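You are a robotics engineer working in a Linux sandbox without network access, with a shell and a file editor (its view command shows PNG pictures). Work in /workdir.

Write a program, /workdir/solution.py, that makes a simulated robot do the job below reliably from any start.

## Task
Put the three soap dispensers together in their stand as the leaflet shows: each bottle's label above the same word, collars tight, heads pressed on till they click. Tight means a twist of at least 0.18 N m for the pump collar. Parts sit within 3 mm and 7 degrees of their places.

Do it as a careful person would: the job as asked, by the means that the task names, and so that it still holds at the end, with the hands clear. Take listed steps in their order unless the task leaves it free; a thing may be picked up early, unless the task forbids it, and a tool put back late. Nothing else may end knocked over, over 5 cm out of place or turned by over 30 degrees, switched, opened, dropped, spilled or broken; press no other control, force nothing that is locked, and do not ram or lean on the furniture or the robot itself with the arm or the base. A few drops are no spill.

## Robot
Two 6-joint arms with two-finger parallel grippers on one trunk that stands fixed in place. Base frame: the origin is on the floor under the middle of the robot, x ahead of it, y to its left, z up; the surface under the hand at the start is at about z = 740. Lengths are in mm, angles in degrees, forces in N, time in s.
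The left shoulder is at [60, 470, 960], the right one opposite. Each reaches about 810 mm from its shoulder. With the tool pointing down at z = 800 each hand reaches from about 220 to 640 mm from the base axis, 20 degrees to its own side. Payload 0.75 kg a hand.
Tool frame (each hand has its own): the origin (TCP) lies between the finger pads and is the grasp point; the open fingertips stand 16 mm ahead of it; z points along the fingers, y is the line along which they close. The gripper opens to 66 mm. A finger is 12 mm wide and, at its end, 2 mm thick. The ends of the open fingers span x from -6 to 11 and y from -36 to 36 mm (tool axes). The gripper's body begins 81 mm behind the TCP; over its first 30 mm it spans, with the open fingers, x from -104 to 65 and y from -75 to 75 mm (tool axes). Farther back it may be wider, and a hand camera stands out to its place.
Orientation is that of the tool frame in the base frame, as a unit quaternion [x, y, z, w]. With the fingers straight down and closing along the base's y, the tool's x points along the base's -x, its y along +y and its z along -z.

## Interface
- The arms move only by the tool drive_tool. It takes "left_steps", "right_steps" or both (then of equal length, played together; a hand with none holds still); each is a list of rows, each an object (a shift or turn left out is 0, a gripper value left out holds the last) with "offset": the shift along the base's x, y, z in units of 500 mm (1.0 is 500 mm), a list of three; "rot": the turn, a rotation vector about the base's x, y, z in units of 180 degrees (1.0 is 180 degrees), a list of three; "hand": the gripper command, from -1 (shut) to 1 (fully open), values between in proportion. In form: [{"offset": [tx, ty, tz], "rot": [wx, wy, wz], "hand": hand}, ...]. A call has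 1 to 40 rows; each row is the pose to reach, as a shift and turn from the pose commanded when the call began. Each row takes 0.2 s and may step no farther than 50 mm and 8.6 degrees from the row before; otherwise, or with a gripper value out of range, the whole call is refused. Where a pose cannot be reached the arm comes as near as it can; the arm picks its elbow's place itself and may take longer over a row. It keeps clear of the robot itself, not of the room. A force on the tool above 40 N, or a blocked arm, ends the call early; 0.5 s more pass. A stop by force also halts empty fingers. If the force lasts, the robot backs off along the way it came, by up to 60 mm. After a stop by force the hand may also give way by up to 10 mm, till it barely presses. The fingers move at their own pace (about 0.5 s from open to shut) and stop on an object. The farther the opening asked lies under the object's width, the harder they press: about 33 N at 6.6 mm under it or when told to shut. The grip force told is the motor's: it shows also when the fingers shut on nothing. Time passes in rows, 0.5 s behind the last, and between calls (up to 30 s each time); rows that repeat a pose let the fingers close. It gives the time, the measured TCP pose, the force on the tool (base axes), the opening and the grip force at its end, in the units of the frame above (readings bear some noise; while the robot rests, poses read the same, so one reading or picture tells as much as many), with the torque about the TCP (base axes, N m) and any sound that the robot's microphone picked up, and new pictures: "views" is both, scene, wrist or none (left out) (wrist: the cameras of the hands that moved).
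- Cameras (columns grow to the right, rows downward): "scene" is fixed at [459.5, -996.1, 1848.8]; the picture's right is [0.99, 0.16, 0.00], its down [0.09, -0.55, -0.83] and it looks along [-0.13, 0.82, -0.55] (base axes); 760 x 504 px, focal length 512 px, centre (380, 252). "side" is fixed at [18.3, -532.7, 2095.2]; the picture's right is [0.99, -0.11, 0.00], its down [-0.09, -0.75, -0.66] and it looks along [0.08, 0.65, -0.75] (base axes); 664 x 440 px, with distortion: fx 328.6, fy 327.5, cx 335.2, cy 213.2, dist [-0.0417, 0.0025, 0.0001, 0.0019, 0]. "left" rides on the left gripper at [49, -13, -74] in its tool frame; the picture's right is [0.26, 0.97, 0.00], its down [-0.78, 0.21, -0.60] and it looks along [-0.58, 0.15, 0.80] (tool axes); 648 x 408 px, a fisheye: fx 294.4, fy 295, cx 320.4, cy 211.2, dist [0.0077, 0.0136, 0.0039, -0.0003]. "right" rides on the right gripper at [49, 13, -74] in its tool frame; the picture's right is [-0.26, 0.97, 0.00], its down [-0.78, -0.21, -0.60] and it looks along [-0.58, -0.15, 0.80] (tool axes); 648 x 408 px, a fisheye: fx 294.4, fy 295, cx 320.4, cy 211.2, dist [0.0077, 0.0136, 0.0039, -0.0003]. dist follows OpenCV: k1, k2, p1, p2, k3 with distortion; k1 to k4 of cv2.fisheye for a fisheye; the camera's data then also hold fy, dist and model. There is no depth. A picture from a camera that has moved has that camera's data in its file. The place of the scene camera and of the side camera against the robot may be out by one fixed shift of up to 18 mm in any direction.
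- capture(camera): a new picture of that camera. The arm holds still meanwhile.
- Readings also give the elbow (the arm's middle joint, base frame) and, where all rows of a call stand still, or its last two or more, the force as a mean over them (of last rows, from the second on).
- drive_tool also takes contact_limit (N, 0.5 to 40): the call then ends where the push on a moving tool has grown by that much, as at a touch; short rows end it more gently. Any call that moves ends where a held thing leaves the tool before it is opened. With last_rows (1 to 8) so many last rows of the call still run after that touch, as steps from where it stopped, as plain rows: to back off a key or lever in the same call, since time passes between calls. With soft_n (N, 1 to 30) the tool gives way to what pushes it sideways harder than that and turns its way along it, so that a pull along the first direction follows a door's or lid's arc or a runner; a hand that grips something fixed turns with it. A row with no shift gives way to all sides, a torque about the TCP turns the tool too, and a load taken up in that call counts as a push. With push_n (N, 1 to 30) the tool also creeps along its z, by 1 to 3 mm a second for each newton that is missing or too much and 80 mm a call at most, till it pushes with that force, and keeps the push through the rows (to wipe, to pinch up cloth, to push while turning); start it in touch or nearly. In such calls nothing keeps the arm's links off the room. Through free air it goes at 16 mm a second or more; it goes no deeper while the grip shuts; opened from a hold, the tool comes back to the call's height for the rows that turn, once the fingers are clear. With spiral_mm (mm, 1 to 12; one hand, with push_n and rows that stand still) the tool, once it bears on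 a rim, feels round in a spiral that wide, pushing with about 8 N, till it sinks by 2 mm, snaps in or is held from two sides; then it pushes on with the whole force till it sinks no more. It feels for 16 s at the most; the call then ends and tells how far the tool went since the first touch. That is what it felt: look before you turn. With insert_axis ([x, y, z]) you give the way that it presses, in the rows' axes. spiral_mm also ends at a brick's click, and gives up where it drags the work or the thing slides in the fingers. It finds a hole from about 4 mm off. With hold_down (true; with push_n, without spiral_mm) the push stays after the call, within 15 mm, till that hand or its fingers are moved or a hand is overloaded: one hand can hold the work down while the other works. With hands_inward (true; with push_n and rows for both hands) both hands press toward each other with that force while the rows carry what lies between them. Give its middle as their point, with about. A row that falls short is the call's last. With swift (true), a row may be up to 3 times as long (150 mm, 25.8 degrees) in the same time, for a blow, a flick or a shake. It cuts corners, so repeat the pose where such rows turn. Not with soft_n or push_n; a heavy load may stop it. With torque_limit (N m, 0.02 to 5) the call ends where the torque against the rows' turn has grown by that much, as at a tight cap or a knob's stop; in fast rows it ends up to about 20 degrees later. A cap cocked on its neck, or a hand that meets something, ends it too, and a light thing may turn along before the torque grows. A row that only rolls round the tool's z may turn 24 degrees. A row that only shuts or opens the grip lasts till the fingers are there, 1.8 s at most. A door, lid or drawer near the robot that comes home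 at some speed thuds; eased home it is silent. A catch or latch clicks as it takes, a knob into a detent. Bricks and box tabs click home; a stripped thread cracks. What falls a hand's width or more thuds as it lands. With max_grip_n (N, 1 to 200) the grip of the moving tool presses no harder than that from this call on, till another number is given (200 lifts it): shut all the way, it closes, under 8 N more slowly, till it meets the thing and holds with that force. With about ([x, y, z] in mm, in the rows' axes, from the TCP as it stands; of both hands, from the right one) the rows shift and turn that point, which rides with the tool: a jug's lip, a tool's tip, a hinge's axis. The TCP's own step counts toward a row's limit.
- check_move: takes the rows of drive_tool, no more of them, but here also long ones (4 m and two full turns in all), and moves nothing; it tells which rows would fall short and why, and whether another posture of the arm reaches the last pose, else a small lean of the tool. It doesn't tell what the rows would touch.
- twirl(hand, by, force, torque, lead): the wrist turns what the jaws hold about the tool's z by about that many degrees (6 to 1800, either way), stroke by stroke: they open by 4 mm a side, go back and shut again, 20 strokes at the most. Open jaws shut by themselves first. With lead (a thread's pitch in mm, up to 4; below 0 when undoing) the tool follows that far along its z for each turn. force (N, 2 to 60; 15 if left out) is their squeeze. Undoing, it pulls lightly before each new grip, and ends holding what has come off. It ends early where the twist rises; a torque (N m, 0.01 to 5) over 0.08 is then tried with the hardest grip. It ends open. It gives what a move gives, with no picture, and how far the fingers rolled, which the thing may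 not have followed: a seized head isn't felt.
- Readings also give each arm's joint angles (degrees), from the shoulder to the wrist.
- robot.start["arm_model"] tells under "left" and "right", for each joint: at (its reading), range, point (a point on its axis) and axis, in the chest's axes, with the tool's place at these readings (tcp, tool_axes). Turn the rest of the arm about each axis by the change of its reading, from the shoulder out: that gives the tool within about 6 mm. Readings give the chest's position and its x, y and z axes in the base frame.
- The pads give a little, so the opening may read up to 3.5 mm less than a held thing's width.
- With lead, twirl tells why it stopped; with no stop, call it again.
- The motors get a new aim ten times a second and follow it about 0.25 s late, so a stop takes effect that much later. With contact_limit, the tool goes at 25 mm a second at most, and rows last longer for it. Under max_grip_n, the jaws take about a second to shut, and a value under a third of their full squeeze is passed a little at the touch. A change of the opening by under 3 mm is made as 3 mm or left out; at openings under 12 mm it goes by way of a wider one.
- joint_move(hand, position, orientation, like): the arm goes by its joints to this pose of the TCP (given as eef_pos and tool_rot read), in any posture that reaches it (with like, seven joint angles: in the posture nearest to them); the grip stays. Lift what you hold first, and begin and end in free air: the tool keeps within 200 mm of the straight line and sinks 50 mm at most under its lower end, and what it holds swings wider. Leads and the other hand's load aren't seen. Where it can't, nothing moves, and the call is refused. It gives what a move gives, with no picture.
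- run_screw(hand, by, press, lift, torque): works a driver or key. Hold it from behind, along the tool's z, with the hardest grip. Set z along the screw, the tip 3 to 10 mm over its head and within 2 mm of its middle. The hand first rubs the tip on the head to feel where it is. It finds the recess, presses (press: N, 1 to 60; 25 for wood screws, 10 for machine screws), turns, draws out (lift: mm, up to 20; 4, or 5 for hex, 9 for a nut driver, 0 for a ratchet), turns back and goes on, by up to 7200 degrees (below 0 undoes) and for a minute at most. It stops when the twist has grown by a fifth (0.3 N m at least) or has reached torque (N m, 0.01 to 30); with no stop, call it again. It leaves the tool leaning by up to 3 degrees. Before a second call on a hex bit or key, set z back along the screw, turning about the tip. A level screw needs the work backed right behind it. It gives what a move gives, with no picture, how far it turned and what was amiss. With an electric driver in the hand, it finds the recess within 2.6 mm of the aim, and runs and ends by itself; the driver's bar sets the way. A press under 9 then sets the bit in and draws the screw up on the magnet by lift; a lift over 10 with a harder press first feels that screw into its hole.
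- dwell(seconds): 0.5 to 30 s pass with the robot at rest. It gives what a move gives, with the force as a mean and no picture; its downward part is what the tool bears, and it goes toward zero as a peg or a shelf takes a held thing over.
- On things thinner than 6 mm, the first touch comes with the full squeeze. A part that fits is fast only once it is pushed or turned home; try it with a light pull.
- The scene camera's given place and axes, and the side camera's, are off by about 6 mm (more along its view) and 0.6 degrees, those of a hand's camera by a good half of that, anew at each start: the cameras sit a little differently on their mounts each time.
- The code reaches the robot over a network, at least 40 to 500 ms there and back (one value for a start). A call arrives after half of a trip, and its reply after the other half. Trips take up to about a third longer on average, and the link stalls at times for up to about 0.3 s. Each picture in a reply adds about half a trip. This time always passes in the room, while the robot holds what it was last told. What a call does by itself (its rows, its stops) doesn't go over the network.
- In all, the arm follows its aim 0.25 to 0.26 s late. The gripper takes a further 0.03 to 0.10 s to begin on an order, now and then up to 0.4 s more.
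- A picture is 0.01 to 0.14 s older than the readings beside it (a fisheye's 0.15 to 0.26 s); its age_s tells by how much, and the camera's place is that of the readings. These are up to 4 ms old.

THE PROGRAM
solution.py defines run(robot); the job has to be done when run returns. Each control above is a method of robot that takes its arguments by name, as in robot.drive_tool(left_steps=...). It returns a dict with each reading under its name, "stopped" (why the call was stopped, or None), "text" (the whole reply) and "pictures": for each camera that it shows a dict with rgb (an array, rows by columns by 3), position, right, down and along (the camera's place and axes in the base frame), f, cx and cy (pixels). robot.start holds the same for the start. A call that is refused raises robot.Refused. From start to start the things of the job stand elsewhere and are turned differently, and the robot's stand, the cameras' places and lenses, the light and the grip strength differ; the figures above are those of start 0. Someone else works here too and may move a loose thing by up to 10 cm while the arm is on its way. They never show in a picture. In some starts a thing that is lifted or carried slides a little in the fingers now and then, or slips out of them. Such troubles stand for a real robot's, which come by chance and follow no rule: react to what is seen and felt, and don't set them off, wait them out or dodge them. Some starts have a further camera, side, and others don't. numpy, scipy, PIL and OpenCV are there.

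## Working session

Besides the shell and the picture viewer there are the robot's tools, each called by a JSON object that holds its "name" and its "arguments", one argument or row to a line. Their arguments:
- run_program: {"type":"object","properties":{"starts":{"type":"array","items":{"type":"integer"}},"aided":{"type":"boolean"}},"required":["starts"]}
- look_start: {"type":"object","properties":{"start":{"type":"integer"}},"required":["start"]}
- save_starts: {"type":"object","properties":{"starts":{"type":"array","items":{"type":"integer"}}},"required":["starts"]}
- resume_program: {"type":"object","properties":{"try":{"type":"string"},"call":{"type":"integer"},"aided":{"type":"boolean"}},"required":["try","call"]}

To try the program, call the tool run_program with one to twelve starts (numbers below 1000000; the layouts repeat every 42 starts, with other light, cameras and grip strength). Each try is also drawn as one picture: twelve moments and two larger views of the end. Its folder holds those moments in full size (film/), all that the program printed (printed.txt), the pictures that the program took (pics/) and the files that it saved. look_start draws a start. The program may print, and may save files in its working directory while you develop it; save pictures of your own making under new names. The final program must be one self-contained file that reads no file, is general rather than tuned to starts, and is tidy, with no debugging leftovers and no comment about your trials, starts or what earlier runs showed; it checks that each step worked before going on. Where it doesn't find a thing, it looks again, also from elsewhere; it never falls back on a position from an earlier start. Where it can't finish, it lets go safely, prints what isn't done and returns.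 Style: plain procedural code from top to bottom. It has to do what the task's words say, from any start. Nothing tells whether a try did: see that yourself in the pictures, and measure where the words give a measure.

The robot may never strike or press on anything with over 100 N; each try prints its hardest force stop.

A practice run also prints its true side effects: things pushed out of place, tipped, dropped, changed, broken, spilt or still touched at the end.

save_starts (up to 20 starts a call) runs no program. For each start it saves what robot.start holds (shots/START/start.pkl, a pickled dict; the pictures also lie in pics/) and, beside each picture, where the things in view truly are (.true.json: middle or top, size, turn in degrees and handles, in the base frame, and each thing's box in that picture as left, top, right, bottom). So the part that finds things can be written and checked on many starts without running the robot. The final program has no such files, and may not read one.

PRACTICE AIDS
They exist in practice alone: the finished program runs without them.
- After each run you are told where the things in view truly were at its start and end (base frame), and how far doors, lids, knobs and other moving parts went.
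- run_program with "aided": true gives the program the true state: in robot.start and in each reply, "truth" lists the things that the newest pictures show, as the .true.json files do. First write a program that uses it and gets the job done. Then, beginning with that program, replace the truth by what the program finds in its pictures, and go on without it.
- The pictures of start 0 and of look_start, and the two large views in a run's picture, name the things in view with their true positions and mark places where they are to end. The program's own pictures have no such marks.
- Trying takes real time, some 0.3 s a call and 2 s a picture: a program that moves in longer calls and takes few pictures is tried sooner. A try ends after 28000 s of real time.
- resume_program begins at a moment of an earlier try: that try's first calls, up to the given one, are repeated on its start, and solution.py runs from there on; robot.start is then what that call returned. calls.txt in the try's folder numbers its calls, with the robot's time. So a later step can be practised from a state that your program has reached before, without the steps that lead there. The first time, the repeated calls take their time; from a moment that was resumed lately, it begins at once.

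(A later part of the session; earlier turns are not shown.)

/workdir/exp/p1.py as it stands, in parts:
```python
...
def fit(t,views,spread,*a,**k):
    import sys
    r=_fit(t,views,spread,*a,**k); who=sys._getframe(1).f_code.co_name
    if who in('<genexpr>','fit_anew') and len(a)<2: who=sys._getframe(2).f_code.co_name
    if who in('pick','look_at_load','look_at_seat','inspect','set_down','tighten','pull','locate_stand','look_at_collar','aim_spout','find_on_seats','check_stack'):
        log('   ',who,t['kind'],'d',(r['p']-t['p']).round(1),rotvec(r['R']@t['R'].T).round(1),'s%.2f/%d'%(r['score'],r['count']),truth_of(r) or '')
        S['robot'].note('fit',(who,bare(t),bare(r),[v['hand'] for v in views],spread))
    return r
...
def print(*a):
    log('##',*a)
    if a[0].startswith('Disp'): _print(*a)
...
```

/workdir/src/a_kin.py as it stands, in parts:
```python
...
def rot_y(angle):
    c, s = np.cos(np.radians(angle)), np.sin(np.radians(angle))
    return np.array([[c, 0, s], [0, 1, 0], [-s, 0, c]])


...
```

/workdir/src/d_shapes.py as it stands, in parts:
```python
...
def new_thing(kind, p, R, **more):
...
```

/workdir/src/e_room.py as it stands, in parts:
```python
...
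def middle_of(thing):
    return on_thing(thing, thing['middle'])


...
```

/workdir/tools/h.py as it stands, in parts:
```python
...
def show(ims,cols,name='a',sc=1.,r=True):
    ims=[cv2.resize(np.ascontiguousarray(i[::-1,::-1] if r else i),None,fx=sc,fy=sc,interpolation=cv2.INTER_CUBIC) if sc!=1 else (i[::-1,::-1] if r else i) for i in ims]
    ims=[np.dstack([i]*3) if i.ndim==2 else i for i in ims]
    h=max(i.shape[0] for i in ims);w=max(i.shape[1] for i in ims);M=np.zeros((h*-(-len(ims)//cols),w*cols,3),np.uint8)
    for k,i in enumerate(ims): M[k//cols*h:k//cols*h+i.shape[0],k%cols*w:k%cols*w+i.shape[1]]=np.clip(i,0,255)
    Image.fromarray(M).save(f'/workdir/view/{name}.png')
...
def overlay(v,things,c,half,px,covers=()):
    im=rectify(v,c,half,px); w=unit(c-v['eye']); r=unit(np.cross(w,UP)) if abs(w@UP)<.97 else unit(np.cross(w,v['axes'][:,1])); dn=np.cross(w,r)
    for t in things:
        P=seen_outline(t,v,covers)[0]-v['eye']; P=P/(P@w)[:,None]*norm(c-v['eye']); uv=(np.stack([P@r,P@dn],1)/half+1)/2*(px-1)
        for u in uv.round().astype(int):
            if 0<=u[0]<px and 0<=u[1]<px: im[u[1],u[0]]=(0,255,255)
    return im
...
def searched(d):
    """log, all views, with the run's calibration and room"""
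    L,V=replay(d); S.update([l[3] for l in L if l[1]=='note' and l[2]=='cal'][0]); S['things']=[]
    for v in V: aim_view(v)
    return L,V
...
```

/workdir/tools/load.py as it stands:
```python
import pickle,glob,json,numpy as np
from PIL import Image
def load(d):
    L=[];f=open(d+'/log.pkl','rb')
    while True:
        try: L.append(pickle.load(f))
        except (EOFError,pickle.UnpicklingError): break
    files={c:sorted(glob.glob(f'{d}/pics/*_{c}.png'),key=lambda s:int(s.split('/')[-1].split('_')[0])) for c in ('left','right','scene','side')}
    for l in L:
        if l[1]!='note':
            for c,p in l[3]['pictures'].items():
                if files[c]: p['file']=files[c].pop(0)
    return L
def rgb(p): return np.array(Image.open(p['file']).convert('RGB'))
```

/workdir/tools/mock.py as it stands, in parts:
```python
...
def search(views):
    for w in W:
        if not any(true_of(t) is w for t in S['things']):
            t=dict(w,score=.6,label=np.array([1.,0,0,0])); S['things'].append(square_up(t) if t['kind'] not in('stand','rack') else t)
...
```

```bash
cd /workdir; grep -n -E "collar|##" runs/024_start1268/dev.txt | sed -n 1,90p | cut -c1-220
```

```text
8:11 60s pose [537.5 455. ] ['collar', 'spring'] 2 collar [531.8 451.1 753.4] yaw 13 tilt 0 merit 0.87 score 0.71
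9:11 60s pose [305.  172.5] ['collar', 'spring'] 2 collar [304.1 169.4 754. ] yaw 0 tilt 0 merit 0.79 score 0.62
10:11 60s pose [422.5   7.5] ['collar', 'spring'] 2 - merit 0.00 score 0.00
11:11 60s pose [430.   82.5] ['collar', 'spring'] 2 - merit 0.00 score 0.00
12:11 60s pose [422.5   7.5] ['head', 'collar'] 2 head [421.    9.8 753.4] yaw -62 tilt 0 merit 0.83 score 0.67
13:11 60s pose [305.  85.] ['collar', 'spring'] 2 - merit 0.00 score 0.00
14:11 60s pose [377.5 602.5] ['collar', 'spring'] 2 collar [381.4 602.2 753.9] yaw 0 tilt 0 merit 0.82 score 0.66
25:15 113s ## Trying again, as the seal is no longer where it was.
30:19 136s RELAY collar [304.1 169.4 754. ] yaw 0 tilt 0 ('T', [312, 168], 85.0, 0, [752.0, 770.0]) s0.62 left cost 10 grip -60/0 to [335. 347. 753.] lean 0 cpu 35
32:24 158s     look_at_load collar d [ 0.8 -0.  -0.5] [-0.1 -0.5 -0.3] s0.60/131 ('T', [345, 347], 145.0, 0, [795.0, 813.0])
178:221 689s FIT collar [334.4 347.4 753. ] yaw 60 tilt 0 ('T', [542, 448], 107.0, 0, [752.0, 770.0]) s0.59 pocket 0 left cost 60 grip -90/-35 cpu 77
180:229 716s     look_at_load collar d [0.  0.  0.3] [ 0.  0. -0.] s0.58/107 ('T', [542, 448], 107.0, 0, [752.0, 770.0])
186:241 734s     inspect collar d [-0.3 -0.4 -3.3] [0.  0.2 0. ] s0.68/112 ('T', [542, 448], 107.0, 0, [752.0, 770.0])
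187:241 734s     inspect collar d [ 0.2 -0.3 -3.5] [ 0.  -1.5  0. ] s0.69/116 ('T', [542, 448], 107.0, 0, [752.0, 770.0])
188:241 734s TIGHTEN collar [ 318.  -141.4  868.7] yaw -134 tilt 0 ('T', [542, 448], 107.0, 0, [752.0, 770.0]) s0.66
189:244 749s     look_at_collar collar d [ 1.6  1.9 -0.5] [0. 0. 0.] s0.63/133 ('T', [542, 448], 107.0, 0, [752.0, 770.0])
190:244 749s     look_at_collar collar d [ 1.8  2.  -0.7] [ 0.  -0.7  0. ] s0.63/133 ('T', [542, 448], 107.0, 0, [752.0, 770.0])
211:274 809s     look_at_collar collar d [ 0.4 -0.6 -0.3] [0. 0. 0.] s0.66/123 ('T', [542, 448], 107.0, 0, [752.0, 770.0])
212:274 809s     look_at_collar collar d [ 0.7 -0.5 -0.4] [ 0.4 -0.7 -0. ] s0.66/123 ('T', [542, 448], 107.0, 0, [752.0, 770.0])
213:274 809s FIT collar [531.8 451.1 753.4] yaw 13 tilt 0 ('T', [542, 448], 107.0, 0, [752.0, 770.0]) s0.71 pocket 1 left cost 19 grip -15/12 cpu 79
216:279 825s ## Trying again, as a move ended early: stopped in row 6 (left hand): the held thing left the tool; the commanded pose is now the measured one.
218:282 830s ## Trying again, as the collar has left the hand.
221:285 844s pose [530.  507.5] ['collar'] 2 collar [531.3 505.5 771. ] yaw -168 tilt 180 merit 0.75 score 0.65
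222:285 844s pose [495.  332.5] ['collar'] 2 collar [487.9 332.7 754.5] yaw 0 tilt 0 merit 0.15 score 0.12
223:285 844s pose [282.5 307.5] ['collar'] 2 - merit 0.00 score 0.00
224:285 844s pose [460. 420.] ['collar'] 2 - merit 0.00 score 0.00
225:285 844s pose [532.5 512.5] ['collar'] 2 collar [531.7 505.1 752.6] yaw 0 tilt 0 merit 0.58 score 0.55
227:285 844s FIT collar [531.7 505.1 752.6] yaw 0 tilt 0 ('T', [542, 502], -102.0, 180, [752.0, 770.0]) s0.55 pocket 1 left cost 19 grip -0/12 cpu 82
229:290 867s     look_at_load collar d [-0.4  0.7 -0.4] [0.7 0.5 0.2] s0.49/122 ('T', [328, -61], -164.0, 179, [920.0, 938.0])
230:290 867s     look_at_load collar d [-0.4  0.8 -0.5] [ 1.4  0.1 -0.4] s0.49/121 ('T', [328, -61], -164.0, 179, [920.0, 938.0])
231:290 867s     look_at_load collar d [-0.3  0.8 -0.6] [ 1.5 -0.  -0.5] s0.49/121 ('T', [328, -61], -164.0, 179, [920.0, 938.0])
238:296 876s     look_at_load collar d [-0. -0.  0.] [0.2 0.1 0.2] s0.50/123 ('T', [324, -56], -164.0, 179, [898.0, 916.0])
239:296 876s     look_at_load collar d [-0.1  0.   0.1] [0.2 0.  0.2] s0.50/122 ('T', [324, -56], -164.0, 179, [898.0, 916.0])
240:296 876s     look_at_load collar d [ 0.  0. -0.] [ 0.3 -0.   0.4] s0.49/122 ('T', [324, -56], -164.0, 179, [898.0, 916.0])
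245:304 887s     look_at_load collar d [-0.1  0.2 -0.2] [0.9 0.8 0.6] s0.51/122 ('T', [323, -53], -164.0, 179, [895.0, 914.0])
246:304 887s     look_at_load collar d [-0.1  0.3 -0.1] [1.3 1.2 0.6] s0.51/121 ('T', [323, -53], -164.0, 179, [895.0, 914.0])
247:304 887s     look_at_load collar d [ 0.4  0.  -0.7] [ 1.9 -0.6  0.8] s0.51/121 ('T', [323, -53], -164.0, 179, [895.0, 914.0])
252:310 896s     look_at_load collar d [ 0.1 -0.1 -0.2] [ 0.3  0.  -0. ] s0.51/121 ('T', [322, -52], -165.0, 179, [897.0, 915.0])
253:310 896s     look_at_load collar d [ 0.   0.1 -0. ] [ 0.8 -0.1 -0.6] s0.51/122 ('T', [322, -52], -165.0, 179, [897.0, 915.0])
254:310 896s     look_at_load collar d [-0.   0.  -0.1] [0.8 0.2 2.2] s0.51/121 ('T', [322, -52], -165.0, 179, [897.0, 915.0])
258:320 910s     inspect collar d [ 1.4 -1.3  6. ] [ 0.3 -0.   0.1] s0.54/135 ('T', [324, -53], -165.0, 180, [877.0, 895.0])
259:320 910s     inspect collar d [ 2.4 -1.8 -0.5] [13.8  3.2  1.5] s0.52/128 ('T', [324, -53], -165.0, 180, [877.0, 895.0])
261:323 923s     inspect collar d [ 0.8 -0.3  8.5] [ 0.5  0.9 -0.1] s0.56/436 ('T', [324, -53], -165.0, 180, [877.0, 895.0])
262:323 923s     inspect collar d [ 0.9 -0.5  8.8] [-0.   0.4 -0. ] s0.56/438 ('T', [324, -53], -165.0, 180, [877.0, 895.0])
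263:323 923s ## Trying again, as the collar sits askew.
264:323 923s FIT collar [317.1 -51.2 879.4] yaw -59 tilt 0 ('T', [324, -53], -165.0, 180, [877.0, 895.0]) s0.57 pocket 1 right cost 0 grip 105/0 cpu 87
267:327 934s     look_at_load collar d [ 0.5  0.3 -0.3] [-0.2  0.3  0.8] s0.40/130 ('T', [336, -41], -165.0, 179, [914.0, 933.0])
268:327 934s     look_at_load collar d [ 0.8  0.3 -5.2] [-9.4  8.4 -0.3] s0.45/130 ('T', [336, -41], -165.0, 179, [914.0, 933.0])
269:327 934s     look_at_load collar d [ 3.1  2.9 -8.6] [ 12.5 -15.   -2.2] s0.60/98 ('T', [336, -41], -165.0, 179, [914.0, 933.0])
275:341 955s     inspect collar d [-1.2 -1.7 -4.8] [-7.8 -1.1 -0.1] s0.60/125 ('T', [323, -54], -163.0, 180, [877.0, 895.0])
276:341 955s     inspect collar d [ -1.6  -0.9 -11.4] [-6.5 -0.7  0.3] s0.67/137 ('T', [323, -54], -163.0, 180, [877.0, 895.0])
278:343 963s     inspect collar d [-0.7  0.3  8. ] [ 0.3 -0.   0. ] s0.65/370 ('T', [323, -54], -163.0, 180, [877.0, 895.0])
279:343 963s     inspect collar d [-0.7  0.3  8.1] [ 0.5  0.2 -0.2] s0.65/369 ('T', [323, -54], -163.0, 180, [877.0, 895.0])
280:343 963s ## Trying again, as the collar sits askew.
281:343 963s FIT collar [317.7 -51.3 878.6] yaw -59 tilt 0 ('T', [323, -54], -163.0, 180, [877.0, 895.0]) s0.65 pocket 1 right cost 0 grip 105/0 cpu 91
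283:348 979s     look_at_load collar d [ 0.3 -0.   0.1] [ 0.1 -0.1 -0.1] s0.43/124 ('T', [337, -42], -163.0, 180, [919.0, 937.0])
284:348 979s     look_at_load collar d [ 0.3 -0.   0.1] [ 0.1 -0.1 -0.3] s0.43/126 ('T', [337, -42], -163.0, 180, [919.0, 937.0])
285:348 979s     look_at_load collar d [ 2.8  2.4 -7.5] [ 13.  -14.8  -2.7] s0.59/121 ('T', [337, -42], -163.0, 180, [919.0, 937.0])
291:356 992s     inspect collar d [ 0.7  1.1 -4.6] [ 1.9 -0.7 -0. ] s0.61/112 ('T', [323, -53], -161.0, 180, [877.0, 895.0])
292:356 992s     inspect collar d [  3.4   1.5 -19.4] [-0.3  2.7 -0.3] s0.75/53 ('T', [323, -53], -161.0, 180, [877.0, 895.0])
294:358 1000s     inspect collar d [1.  1.4 7.6] [ 1.5 -0.4  0.1] s0.63/370 ('T', [323, -53], -161.0, 180, [877.0, 895.0])
295:358 1000s     inspect collar d [1.  1.4 7.7] [ 1.5 -0.3  0. ] s0.62/364 ('T', [323, -53], -161.0, 180, [877.0, 895.0])
296:358 1000s ## Trying again, as the collar sits askew.
297:358 1000s FIT collar [318.1 -50.1 878.3] yaw -59 tilt 0 ('T', [323, -53], -161.0, 180, [877.0, 895.0]) s0.62 pocket 1 right cost 0 grip 105/0 cpu 95
299:362 1015s     look_at_load collar d [0.1 0.  0.6] [-0.4  0.3  0.6] s0.43/126 ('T', [336, -40], -161.0, 179, [919.0, 937.0])
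300:362 1015s     look_at_load collar d [ 0.6  1.6 -5.8] [ 10.3 -10.   -1.4] s0.50/120 ('T', [336, -40], -161.0, 179, [919.0, 937.0])
301:362 1015s     look_at_load collar d [ 2.7  2.3 -6.8] [ 12.7 -14.9  -6.6] s0.59/96 ('T', [336, -40], -161.0, 179, [919.0, 937.0])
307:370 1029s     inspect collar d [ 0.2 -1.9 -3.5] [-4.  -0.2 -0. ] s0.61/115 ('T', [324, -54], -152.0, 180, [877.0, 895.0])
308:370 1029s     inspect collar d [  0.5  -2.6 -11.9] [-5.  -1.8 -0.1] s0.63/88 ('T', [324, -54], -152.0, 180, [877.0, 895.0])
309:370 1029s TIGHTEN collar [318.1 -50.5 866.7] yaw -59 tilt 0 ('T', [324, -54], -152.0, 180, [877.0, 895.0]) s0.58
310:371 1032s     look_at_collar collar d [1.9 1.  2.4] [0. 0. 0.] s0.51/133 ('T', [324, -54], -152.0, 180, [877.0, 895.0])
311:371 1032s     look_at_collar collar d [ 4.9  6.7 -4.5] [ 0.2 -1.6 -0.1] s0.61/110 ('T', [324, -54], -152.0, 180, [877.0, 895.0])
312:376 1043s     look_at_collar collar d [3.  3.7 1.4] [0. 0. 0.] s0.49/114 ('T', [324, -52], -153.0, 180, [877.0, 895.0])
313:376 1043s     look_at_collar collar d [ 5.4  9.4 -3.8] [ 1.3 -3.8  0. ] s0.56/114 ('T', [324, -52], -153.0, 180, [877.0, 895.0])
359:456 1233s     look_at_collar collar d [-1.1  3.3  0.4] [0. 0. 0.] s0.56/107 ('T', [322, -54], -73.0, 180, [877.0, 895.0])
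360:456 1233s     look_at_collar collar d [-2.4  1.2  0.6] [-5.5  3.3 -0.1] s0.58/109 ('T', [322, -54], -73.0, 180, [877.0, 895.0])
361:456 1233s ## Trying again, as the collar has not come tight.
362:456 1233s TIGHTEN collar [320.1 -43.5 862.5] yaw -59 tilt 0 ('T', [322, -54], -73.0, 180, [877.0, 895.0]) s0.56
363:457 1236s     look_at_collar collar d [ 0.7 -0.7  0.2] [0. 0. 0.] s0.54/107 ('T', [322, -54], -73.0, 180, [877.0, 895.0])
364:457 1236s     look_at_collar collar d [ 0.1 -1.3  0.7] [-1.4  2.2 -0. ] s0.54/105 ('T', [322, -54], -73.0, 180, [877.0, 895.0])
379:486 1298s     look_at_collar collar d [ 4.4 -0.2  0.7] [0. 0. 0.] s0.55/108 ('T', [325, -55], 61.0, 180, [877.0, 895.0])
380:486 1298s     look_at_collar collar d [ 5.4 -0.8 -0.1] [-0.1 -4.7 -0. ] s0.58/107 ('T', [325, -55], 61.0, 180, [877.0, 895.0])
381:486 1298s ## Trying again, as the collar has not come tight.
382:486 1298s TIGHTEN collar [325.2 -44.5 862.8] yaw -59 tilt 0 ('T', [325, -55], 61.0, 180, [877.0, 895.0]) s0.55
383:487 1300s     look_at_collar collar d [-1.6 -0.7 -0.4] [0. 0. 0.] s0.58/109 ('T', [325, -55], 61.0, 180, [877.0, 895.0])
384:487 1300s     look_at_collar collar d [-1.5 -1.2 -0.1] [-0.9 -1.4  0. ] s0.60/108 ('T', [325, -55], 61.0, 180, [877.0, 895.0])
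395:508 1345s     look_at_collar collar d [-1.3 -0.1  0.3] [0. 0. 0.] s0.59/110 ('T', [324, -55], -87.0, 180, [877.0, 895.0])
396:508 1345s     look_at_collar collar d [-0.9  0.7  0.1] [ 3.  -1.5  0.1] s0.60/109 ('T', [324, -55], -87.0, 180, [877.0, 895.0])
397:508 1345s ## Trying again, as the collar has not come tight.
398:508 1345s TIGHTEN collar [322.2 -45.3 862.4] yaw -59 tilt 0 ('T', [324, -55], -87.0, 180, [877.0, 895.0]) s0.59
```

```bash
cd /workdir; grep -n -E "collar|##" runs/024_start1278/dev.txt | sed -n 1,70p | cut -c1-220
```

```text
9:11 60s pose [355.   32.5] ['collar', 'spring'] 2 - merit 0.00 score 0.00
10:11 60s pose [325.  227.5] ['collar', 'spring'] 2 collar [324.3 223.9 753.3] yaw -12 tilt 0 merit 0.83 score 0.66
11:11 60s pose [642.5 160. ] ['head', 'collar'] 2 head [644.6 157.9 739.2] yaw 72 tilt 0 merit 0.63 score 0.49
12:11 60s pose [ 460.  -312.5] ['collar', 'spring'] 2 - merit 0.00 score 0.00
13:11 60s pose [ 460.  -312.5] ['head', 'collar'] 2 head [ 459.7 -312.7  761.4] yaw -66 tilt 180 merit 0.86 score 0.72
14:11 60s pose [317.5 325. ] ['collar', 'spring'] 2 collar [317.3 321.  753.2] yaw 15 tilt 0 merit 0.82 score 0.67
15:11 60s pose [355.  30.] ['head', 'collar'] 2 head [353.   31.5 752.6] yaw 69 tilt 0 merit 0.84 score 0.69
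16:11 60s pose [422.5 122.5] ['collar', 'spring'] 2 spring [421.9 122.6 753.7] yaw -36 tilt 0 merit 0.69 score 0.52
17:11 60s pose [622.5 420. ] ['collar', 'spring'] 2 collar [621.3 420.5 752.8] yaw 18 tilt 0 merit 0.79 score 0.69
34:31 181s RELAY collar [324.3 223.9 753.3] yaw -12 tilt 0 ('T', [322, 322], -110.0, 0, [752.0, 770.0]) s0.66 left cost 0 grip -30/0 to [498. 500. 752.] lean 0 cpu 54
37:35 194s ## Trying again, as a move ended early: stopped in row 16 (left hand): the held thing left the tool; the commanded pose is now the measured one.
39:38 198s ## Trying again, as the collar has left the hand.
42:42 217s pose [590. 290.] ['collar'] 2 - merit 0.00 score 0.00
43:42 217s pose [317.5 410. ] ['collar'] 2 collar [307.8 416.8 772.4] yaw 172 tilt 180 merit 0.36 score 0.26
44:42 217s pose [657.5 317.5] ['collar'] 2 - merit 0.00 score 0.00
45:42 217s pose [302.5 387.5] ['collar'] 2 collar [313.5 395.2 753.1] yaw 0 tilt 0 merit 0.29 score 0.20
46:42 217s pose [640. 295.] ['collar'] 2 - merit 0.00 score 0.00
47:42 217s pose [302.5 465. ] ['collar'] 2 collar [300.8 440.9 766.7] yaw 157 tilt 180 merit 0.31 score 0.19
48:42 217s pose [322.5 372.5] ['collar'] 2 collar [320.3 376.6 753.1] yaw 0 tilt 0 merit 0.21 score 0.16
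49:42 217s pose [495. 445.] ['collar'] 2 collar [471.9 423.7 766.7] yaw 171 tilt 180 merit 0.48 score 0.42
50:42 217s pose [287.5 500. ] ['collar'] 2 collar [293.6 480.2 754. ] yaw 24 tilt 0 merit 0.26 score 0.21
51:42 217s pose [287.5 537.5] ['collar'] 2 collar [290.3 529.4 752.3] yaw 0 tilt 0 merit 0.20 score 0.18
52:42 217s pose [487.5 445. ] ['collar'] 2 - merit 0.00 score 0.00
53:42 217s pose [270.  547.5] ['collar'] 2 collar [272.8 553.5 737.3] yaw 0 tilt 0 merit 0.24 score 0.22
54:42 217s pose [287.5 602.5] ['collar'] 2 - merit 0.00 score 0.00
55:42 217s pose [525.  332.5] ['collar'] 2 - merit 0.00 score 0.00
56:42 217s pose [307.5 620. ] ['collar'] 2 - merit 0.00 score 0.00
57:42 217s pose [462.5 420. ] ['collar'] 2 collar [466.8 415.6 770. ] yaw -130 tilt 180 merit 0.69 score 0.61
58:42 217s pose [552.5 622.5] ['collar'] 2 - merit 0.00 score 0.00
59:42 217s pose [465. 420.] ['collar'] 2 collar [466.6 415.3 752.4] yaw 0 tilt 0 merit 0.58 score 0.55
193:204 662s FIT collar [466.6 415.3 752.4] yaw 0 tilt 0 ('T', [626, 420], 123.0, 0, [752.0, 770.0]) s0.55 pocket 2 left cost 59 grip -0/-35 cpu 88
195:210 688s     look_at_load collar d [-0.3  0.2 -2.1] [0.2 0.8 0.7] s0.56/83 ('T', [322, 321], -110.0, 0, [752.0, 770.0])
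196:210 688s     look_at_load collar d [ 0.9 -0.8 -3. ] [-4.4 -2.8 -0.3] s0.59/83 ('T', [322, 321], -110.0, 0, [752.0, 770.0])
197:210 688s     look_at_load collar d [ 0.6 -1.9 -3.2] [-8.2 -2.2 -0.4] s0.60/82 ('T', [322, 321], -110.0, 0, [752.0, 770.0])
204:217 700s     look_at_load collar d [-0.8  1.2 -0.5] [-0.5  0.1  0.8] s0.41/80 ('T', [322, 321], -110.0, 0, [752.0, 770.0])
205:217 700s     look_at_load collar d [-0.2 -0.1 -5.4] [0.5 0.5 0.8] s0.49/83 ('T', [322, 321], -110.0, 0, [752.0, 770.0])
206:217 700s     look_at_load collar d [ 0.   0.1 -5.3] [ 1.1 -0.1  0.8] s0.49/83 ('T', [322, 321], -110.0, 0, [752.0, 770.0])
210:221 705s     look_at_load collar d [-0.1  0.   0.1] [0.1 0.3 0.1] s0.52/83 ('T', [322, 321], -110.0, 0, [752.0, 770.0])
211:221 705s     look_at_load collar d [-0.3  0.2  0.3] [0.7 1.2 0.2] s0.52/83 ('T', [322, 321], -110.0, 0, [752.0, 770.0])
212:221 705s     look_at_load collar d [-0.7  0.9  0.6] [3.1 2.5 0.2] s0.57/120 ('T', [322, 321], -110.0, 0, [752.0, 770.0])
216:225 710s     look_at_load collar d [ 0.  -0.1 -0. ] [-0.  -0.   0.1] s0.57/122 ('T', [322, 321], -110.0, 0, [752.0, 770.0])
217:225 710s     look_at_load collar d [-0.1 -0.1  0.1] [ 0.4 -0.5  0.1] s0.57/120 ('T', [322, 321], -110.0, 0, [752.0, 770.0])
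218:225 710s     look_at_load collar d [-0.  -0.2 -0. ] [-0.1 -0.   1.4] s0.57/120 ('T', [322, 321], -110.0, 0, [752.0, 770.0])
223:234 723s     look_at_load collar d [-0.  0. -0.] [-0.2 -0.2  0.1] s0.58/120 ('T', [322, 321], -110.0, 0, [752.0, 770.0])
224:234 723s     look_at_load collar d [ 0.2 -0.1 -0.3] [-0.7 -0.8 -0.9] s0.53/92 ('T', [322, 321], -110.0, 0, [752.0, 770.0])
225:234 723s     look_at_load collar d [ 0.1  0.  -0. ] [-0.  -0.5 -1.4] s0.58/120 ('T', [322, 321], -110.0, 0, [752.0, 770.0])
230:242 734s     look_at_load collar d [-0.1 -0.1 -0. ] [-0.2  0.1  0.2] s0.57/119 ('T', [322, 321], -110.0, 0, [752.0, 770.0])
231:242 734s     look_at_load collar d [-0.1 -0.1 -0.1] [-0.2  0.3  0.6] s0.57/120 ('T', [322, 321], -110.0, 0, [752.0, 770.0])
232:242 734s     look_at_load collar d [ 0.1 -0.1 -0.3] [-0.2 -0.5 -0.2] s0.53/93 ('T', [322, 321], -110.0, 0, [752.0, 770.0])
233:242 734s ## Trying again, as the collar does not go onto its seat.
236:248 753s FIT collar [465.7 415.1 751.7] yaw 0 tilt 0 ('T', [626, 420], 123.0, 0, [752.0, 770.0]) s0.67 pocket 2 left cost 63 grip 105/35 cpu 92
238:252 774s     look_at_load collar d [ 0.8 -0.6 -0.3] [ 1.5  0.6 -0.6] s0.58/120 ('T', [322, 321], -110.0, 0, [752.0, 770.0])
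239:252 774s     look_at_load collar d [ 1.7 -1.4 -1. ] [ 1.8  0.6 -1.3] s0.61/121 ('T', [322, 321], -110.0, 0, [752.0, 770.0])
240:252 774s     look_at_load collar d [ 1.8 -1.4 -1. ] [ 1.9  0.5 -1.1] s0.61/121 ('T', [322, 321], -110.0, 0, [752.0, 770.0])
247:259 784s     look_at_load collar d [ 0.3 -0.2 -0.1] [0.1 0.1 0.1] s0.61/122 ('T', [322, 321], -110.0, 0, [752.0, 770.0])
252:268 797s     look_at_load collar d [ 0.3 -0.1 -0.3] [ 0.7  0.4 -0.3] s0.61/122 ('T', [322, 321], -110.0, 0, [752.0, 770.0])
256:273 803s     look_at_load collar d [ 0.  -0.3 -0.1] [-0.2  0.4  0.7] s0.61/122 ('T', [322, 321], -110.0, 0, [752.0, 770.0])
261:281 814s     look_at_load collar d [-0.2  0.2  0. ] [ 0.9  0.4 -0.3] s0.61/123 ('T', [322, 321], -110.0, 0, [752.0, 770.0])
266:286 822s     look_at_load collar d [ 0.1 -0.   0.1] [-0.6 -0.1  0.3] s0.63/122 ('T', [322, 321], -110.0, 0, [752.0, 770.0])
267:286 822s ## Trying again, as the collar does not go onto its seat.
270:291 838s FIT collar [466.4 415.7 752.7] yaw 0 tilt 0 ('T', [626, 420], 123.0, 0, [752.0, 770.0]) s0.48 pocket 2 left cost 67 grip -0/-35 cpu 96
272:296 860s     look_at_load collar d [ 0.2 -0.3  0.2] [-0.3  0.1  0. ] s0.59/80 ('T', [322, 321], -110.0, 0, [752.0, 770.0])
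279:302 870s     look_at_load collar d [-0.3 -0.2 -0.2] [ 0.1 -0.2 -0.4] s0.54/81 ('T', [322, 321], -110.0, 0, [752.0, 770.0])
280:302 870s     look_at_load collar d [-0.3 -0.1 -0.2] [ 0.8  0.1 -0.3] s0.54/81 ('T', [322, 321], -110.0, 0, [752.0, 770.0])
281:302 870s     look_at_load collar d [-0.8  1.5  0.6] [ 6.2  2.4 -0.5] s0.59/122 ('T', [322, 321], -110.0, 0, [752.0, 770.0])
286:310 882s     look_at_load collar d [-0.1 -0.1 -0.3] [0.  0.2 0.3] s0.53/81 ('T', [322, 321], -110.0, 0, [752.0, 770.0])
287:310 882s     look_at_load collar d [-0.3  0.6 -0. ] [2.9 0.8 0.1] s0.53/82 ('T', [322, 321], -110.0, 0, [752.0, 770.0])
288:310 882s     look_at_load collar d [-0.5  2.8 -6.9] [ 7.6  1.4 -1.2] s0.57/129 ('T', [322, 321], -110.0, 0, [752.0, 770.0])
292:318 892s     look_at_load collar d [ 0.1 -0.2 -0.3] [-0.1  0.2  0.7] s0.51/81 ('T', [322, 321], -110.0, 0, [752.0, 770.0])
293:318 892s     look_at_load collar d [-0.3 -0.7 -8.2] [-6.  -0.1 -1.5] s0.61/83 ('T', [322, 321], -110.0, 0, [752.0, 770.0])
```

```bash
cd /workdir; cat > /tmp/flip.py <<'E'
exec(open('/workdir/tools/h.py').read())
import re
ims=[]
for d in sorted(glob.glob('runs/024*')):
    lines=[l for l in open(d+'/dev.txt') if re.search(r's (FIT|RELAY) (collar|seal)',l)]
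    L,V=searched(d)
    for l in lines:
        n=int(l.split()[0]); kind=l.split()[3]; p=np.array(l.split('[')[1].split(']')[0].split(),float); tilt=int(l.split('tilt ')[1].split()[0])
        if p[2]>800 or tilt>5: continue
        vs=[v for v in V if v['n']>n]
        if not vs: continue
        v=vs[0]; t=new_thing(kind,p,np.eye(3))
        up=fit(t,[v],[2,2,.7,0,0,0]); R=rot_y(180); dn=fit(dict(t,R=R,p=middle_of(up)-R@t['middle']),[v],[2,2,.7,0,0,0])
        print(d[-4:],n,kind,'up %.2f/%d down %.2f/%d'%(up['score'],up['count'],dn['score'],dn['count']), '<<<' if dn['score']>up['score']-.03 else '')
        if kind=='collar' and d[-4:] in('1268','1278'): ims+=[overlay(v,[up],middle_of(up),30,200),overlay(v,[dn],middle_of(up),30,200)]
show(ims,8,r=False)
E
python /tmp/flip.py
```

```text
1268 14 seal up 0.06/132 down 0.04/177 <<<
1268 19 collar up 0.44/167 down 0.23/212 
1268 129 seal up 0.69/131 down 0.53/175 
1268 143 seal up 0.67/133 down 0.57/177 
1268 159 seal up 0.69/132 down 0.56/177 
1268 221 collar up 0.75/146 down 0.49/205 
1268 274 collar up 0.68/176 down 0.40/212 
1268 285 collar up 0.54/175 down 0.65/212 <<<
1269 14 seal up 0.69/133 down 0.58/177 
1269 22 collar up 0.64/170 down 0.37/211 
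1269 108 seal up 0.69/142 down 0.65/186 
1269 126 seal up 0.70/130 down 0.55/174 
1269 139 seal up 0.69/133 down 0.59/177 
1269 190 collar up 0.65/176 down 0.39/212 
1269 229 collar up 0.51/169 down 0.28/211 
1269 267 collar up 0.60/167 down 0.35/212 
1277 26 collar up 0.61/177 down 0.36/212 
1277 118 seal up 0.71/140 down 0.65/184 
1277 133 seal up 0.67/130 down 0.51/174 
1277 148 seal up 0.69/133 down 0.55/177 
1277 224 collar up 0.56/176 down 0.31/213 
1277 267 collar up 0.61/170 down 0.35/212 
1277 320 collar up 0.64/170 down 0.38/212 
1278 24 seal up 0.69/132 down 0.55/176 
1278 31 collar up 0.55/170 down 0.30/211 
1278 123 seal up 0.70/138 down 0.52/161 
1278 139 seal up 0.67/130 down 0.48/174 
1278 148 seal up 0.68/132 down 0.57/177 
1278 204 collar up 0.66/106 down 0.69/165 <<<
1278 248 collar up 0.48/174 down 0.62/204 <<<
1278 291 collar up 0.64/106 down 0.67/165 <<<
1278 328 collar up 0.69/176 down 0.43/211 
1281 14 seal up 0.71/136 down 0.62/180 
1281 36 collar up 0.52/172 down 0.28/212 
1281 124 seal up 0.70/137 down 0.53/158 
1281 135 seal up 0.69/131 down 0.53/175 
1281 149 seal up 0.71/132 down 0.55/177 
1281 209 collar up 0.53/177 down 0.29/213 
1281 254 collar up 0.51/168 down 0.27/212 
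1281 295 collar up 0.54/173 down 0.30/212 
1284 17 seal up 0.68/133 down 0.54/177 
1284 31 collar up 0.53/167 down 0.30/212 
1284 97 seal up 0.71/144 down 0.66/190 
1284 111 seal up 0.68/130 down 0.52/174 
1284 125 seal up 0.70/134 down 0.59/177 
1284 184 collar up 0.73/109 down 0.43/168 
1284 233 collar up 0.71/175 down 0.43/212 
1284 279 collar up 0.55/170 down 0.32/213 
1291 104 seal up 0.71/133 down 0.60/177 
1291 115 seal up 0.71/134 down 0.58/178 
1291 218 seal up 0.73/143 down 0.66/187 
1291 231 seal up 0.68/131 down 0.53/175 
1291 245 seal up 0.70/133 down 0.56/177 
1291 294 collar up 0.60/171 down 0.34/212 
1291 330 collar up 0.61/170 down 0.35/212 
1291 369 collar up 0.57/167 down 0.31/212 
1295 19 seal up 0.71/132 down 0.59/177 
1295 44 collar up 0.53/167 down 0.28/211 
1295 120 seal up 0.68/139 down 0.48/161 
1295 133 seal up 0.69/131 down 0.53/176 
1295 149 seal up 0.69/134 down 0.58/178 
1295 209 collar up 0.67/145 down 0.43/204 
1295 253 collar up 0.61/175 down 0.36/211 
1295 296 collar up 0.53/166 down 0.29/211 
1296 14 seal up 0.68/134 down 0.54/177 
1296 22 collar up 0.56/168 down 0.31/212 
1296 30 collar up 0.64/167 down 0.37/211 
1296 104 seal up 0.68/144 down 0.64/188 
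1296 119 seal up 0.68/131 down 0.53/175 
1296 130 seal up 0.68/134 down 0.55/177 
1296 186 collar up 0.61/175 down 0.37/212 
1296 230 collar up 0.58/167 down 0.32/211 
1296 274 collar up 0.53/166 down 0.30/211 
1297 16 seal up 0.66/132 down 0.56/176 
1297 23 collar up 0.61/169 down 0.36/211 
1297 111 seal up 0.11/130 down 0.13/175 <<<
1297 116 seal up 0.68/132 down 0.52/176 
1297 126 seal up 0.67/133 down 0.54/177 
1297 139 seal up 0.65/133 down 0.53/177 
1297 185 collar up 0.64/169 down 0.37/211 
1297 225 collar up 0.58/169 down 0.33/212 
1297 270 collar up 0.59/170 down 0.34/211 
1298 16 seal up 0.70/132 down 0.58/177 
1298 24 seal up 0.70/132 down 0.54/176 
1298 33 collar up 0.51/172 down 0.28/212 
1301 21 collar up 0.58/169 down 0.33/213 
1301 104 seal up 0.64/136 down 0.48/173 
1301 118 seal up 0.66/131 down 0.50/175 
1301 132 seal up 0.66/133 down 0.54/177 
1301 182 collar up 0.58/175 down 0.35/206 
1301 224 collar up 0.67/176 down 0.41/211 
1301 266 collar up 0.49/170 down 0.26/212 
```

```bash
cd /workdir; for f in runs/0*/dev.txt; do grep -n "##.*left the tool" $f | while IFS=: read n rest; do echo "== $f"; awk -v n=$n 'NR<n && /(FIT|RELAY|PULL|TIGHTEN|AIM)/{last=$0} NR<n{prev=$0} NR==n{print substr(last,1,170); print substr(prev,1,100); print substr($0,1,90)}' $f; done; done 2>/dev/null | tail -90
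```

```text
== runs/016_start1020/dev.txt
680 1828s RELAY spring [371.5 320.9 761.7] yaw -70 tilt 90 ('T', [369, 329], -161.0, 90, [752.0, 769.0]) s0.44 left cost 126 grip -0/55 to [ 430. -113.  753.] lean 0 cpu 
689 1856s   ! ['stopped in row 3 (left hand): the held thing left the tool; the commanded pose is no
689 1856s ## Trying again, as a move ended early: stopped in row 3 (left hand): the held t
== runs/017_start1064/dev.txt
88 322s FIT bottleb [492.2 186.6 747.6] yaw 58 tilt 0 ('T', [494, 191], 147.0, 0, [752.0, 859.0]) s0.68 pocket 0 left cost 4 grip 180/0 cpu 82
92 338s   ! ['stopped in row 5 (left hand): the held thing left the tool; the commanded pose is now 
92 338s ## Trying again, as a move ended early: stopped in row 5 (left hand): the held thi
== runs/020_start1116/dev.txt
98 346s FIT bottleb [609.6 438.  748.1] yaw -119 tilt 0 ('T', [612, 440], -28.0, 0, [752.0, 859.0]) s0.66 pocket 0 left cost 4 grip 90/0 cpu 66
102 358s   ! ['stopped in row 5 (left hand): the held thing left the tool; the commanded pose is now
102 358s ## Trying again, as a move ended early: stopped in row 5 (left hand): the held th
== runs/020_start1128/dev.txt
176 668s RELAY rack [421.3  60.9 751.5] yaw 1 tilt 0 None s0.51 right cost 86 grip 90/24 to [ 549. -225.  751.] lean 0 cpu 84
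182 682s   ! ['stopped in row 6 (right hand): the held thing left the tool; the commanded pose is no
182 682s ## While clearing the hands, a move ended early: stopped in row 6 (right hand): t
== runs/020_start1128/dev.txt
189 703s RELAY rack [424.8  57.4 752.4] yaw 1 tilt 0 None s0.55 right cost 85 grip 90/24 to [ 549. -225.  751.] lean 0 cpu 86
194 724s   ! ['stopped in row 6 (right hand): the held thing left the tool; the commanded pose is no
194 724s ## While clearing the hands, a move ended early: stopped in row 6 (right hand): t
== runs/021_start1152/dev.txt
90 376s FIT bottleo [335.6 166.5 750.4] yaw 30 tilt 0 ('T', [339, 166], 120.0, 0, [752.0, 859.0]) s0.60 pocket 2 left cost 60 grip -90/-35 cpu 85
94 388s   ! ['stopped in row 6 (left hand): the held thing left the tool; the commanded pose is now 
94 388s ## Trying again, as a move ended early: stopped in row 6 (left hand): the held thi
== runs/021_start1152/dev.txt
180 710s RELAY head [635.  162.9 748.1] yaw 73 tilt 81 ('T', [653, 169], 107.0, 80, [729.0, 770.0]) s0.57 left cost 139 grip 103/116 to [414. 166. 760.] lean 81 cpu 157
185 734s   ! ['heard: thud', 'stopped in row 33 (left hand): the held thing left the tool; the comma
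185 734s ## Trying again, as a move ended early: stopped in row 33 (left hand): the held t
== runs/023_start1247/dev.txt
86 298s RELAY bottleb [444.4 416.7 752.7] yaw 0 tilt 0 ('T', [447, 417], 90.0, 0, [752.0, 859.0]) s0.66 left cost 0 grip -0/0 to [403. 473. 752.] lean 0 cpu 63
90 311s   ! ['stopped in row 6 (left hand): the held thing left the tool; the commanded pose is now 
90 311s ## Trying again, as a move ended early: stopped in row 6 (left hand): the held thi
== runs/023_start1247/dev.txt
266 755s FIT seal [458.7 542.6 751.6] yaw 75 tilt 0 ('T', [332, -48], -71.0, 0, [865.0, 874.0]) s0.69 pocket 2 left cost 0 grip -60/0 cpu 94
273 771s   ! ['stopped in row 5 (left hand): the held thing left the tool; the commanded pose is now
273 771s ## Trying again, as a move ended early: stopped in row 5 (left hand): the held th
== runs/024_start1268/dev.txt
274 809s FIT collar [531.8 451.1 753.4] yaw 13 tilt 0 ('T', [542, 448], 107.0, 0, [752.0, 770.0]) s0.71 pocket 1 left cost 19 grip -15/12 cpu 79
279 825s   ! ['stopped in row 6 (left hand): the held thing left the tool; the commanded pose is now
279 825s ## Trying again, as a move ended early: stopped in row 6 (left hand): the held th
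== runs/024_start1278/dev.txt
31 181s RELAY collar [324.3 223.9 753.3] yaw -12 tilt 0 ('T', [322, 322], -110.0, 0, [752.0, 770.0]) s0.66 left cost 0 grip -30/0 to [498. 500. 752.] lean 0 cpu 54
35 194s   ! ['stopped in row 16 (left hand): the held thing left the tool; the commanded pose is now
35 194s ## Trying again, as a move ended early: stopped in row 16 (left hand): the held th
== runs/024_start1297/dev.txt
368 1047s RELAY head [ 644.6 -307.1  751.6] yaw -82 tilt 83 ('T', [653, -318], 61.0, 80, [729.0, 770.0]) s0.48 right cost 260 grip 50/-105 to [ 480. -191.  781.] lean 100
378 1088s   ! ['stopped in row 3 (right hand): the held thing left the tool; the commanded pose is n
378 1088s ## Trying again, as a move ended early: stopped in row 3 (right hand): the held 
== runs/024_start1298/dev.txt
97 364s FIT bottleg [504.9 414.4 755.8] yaw -46 tilt 0 ('T', [508, 416], 43.0, 0, [752.0, 859.0]) s0.64 pocket 1 left cost 23 grip 90/12 cpu 88
102 384s   ! ['stopped in row 28 (left hand): the held thing left the tool; the commanded pose is no
102 384s ## Trying again, as a move ended early: stopped in row 28 (left hand): the held t
```

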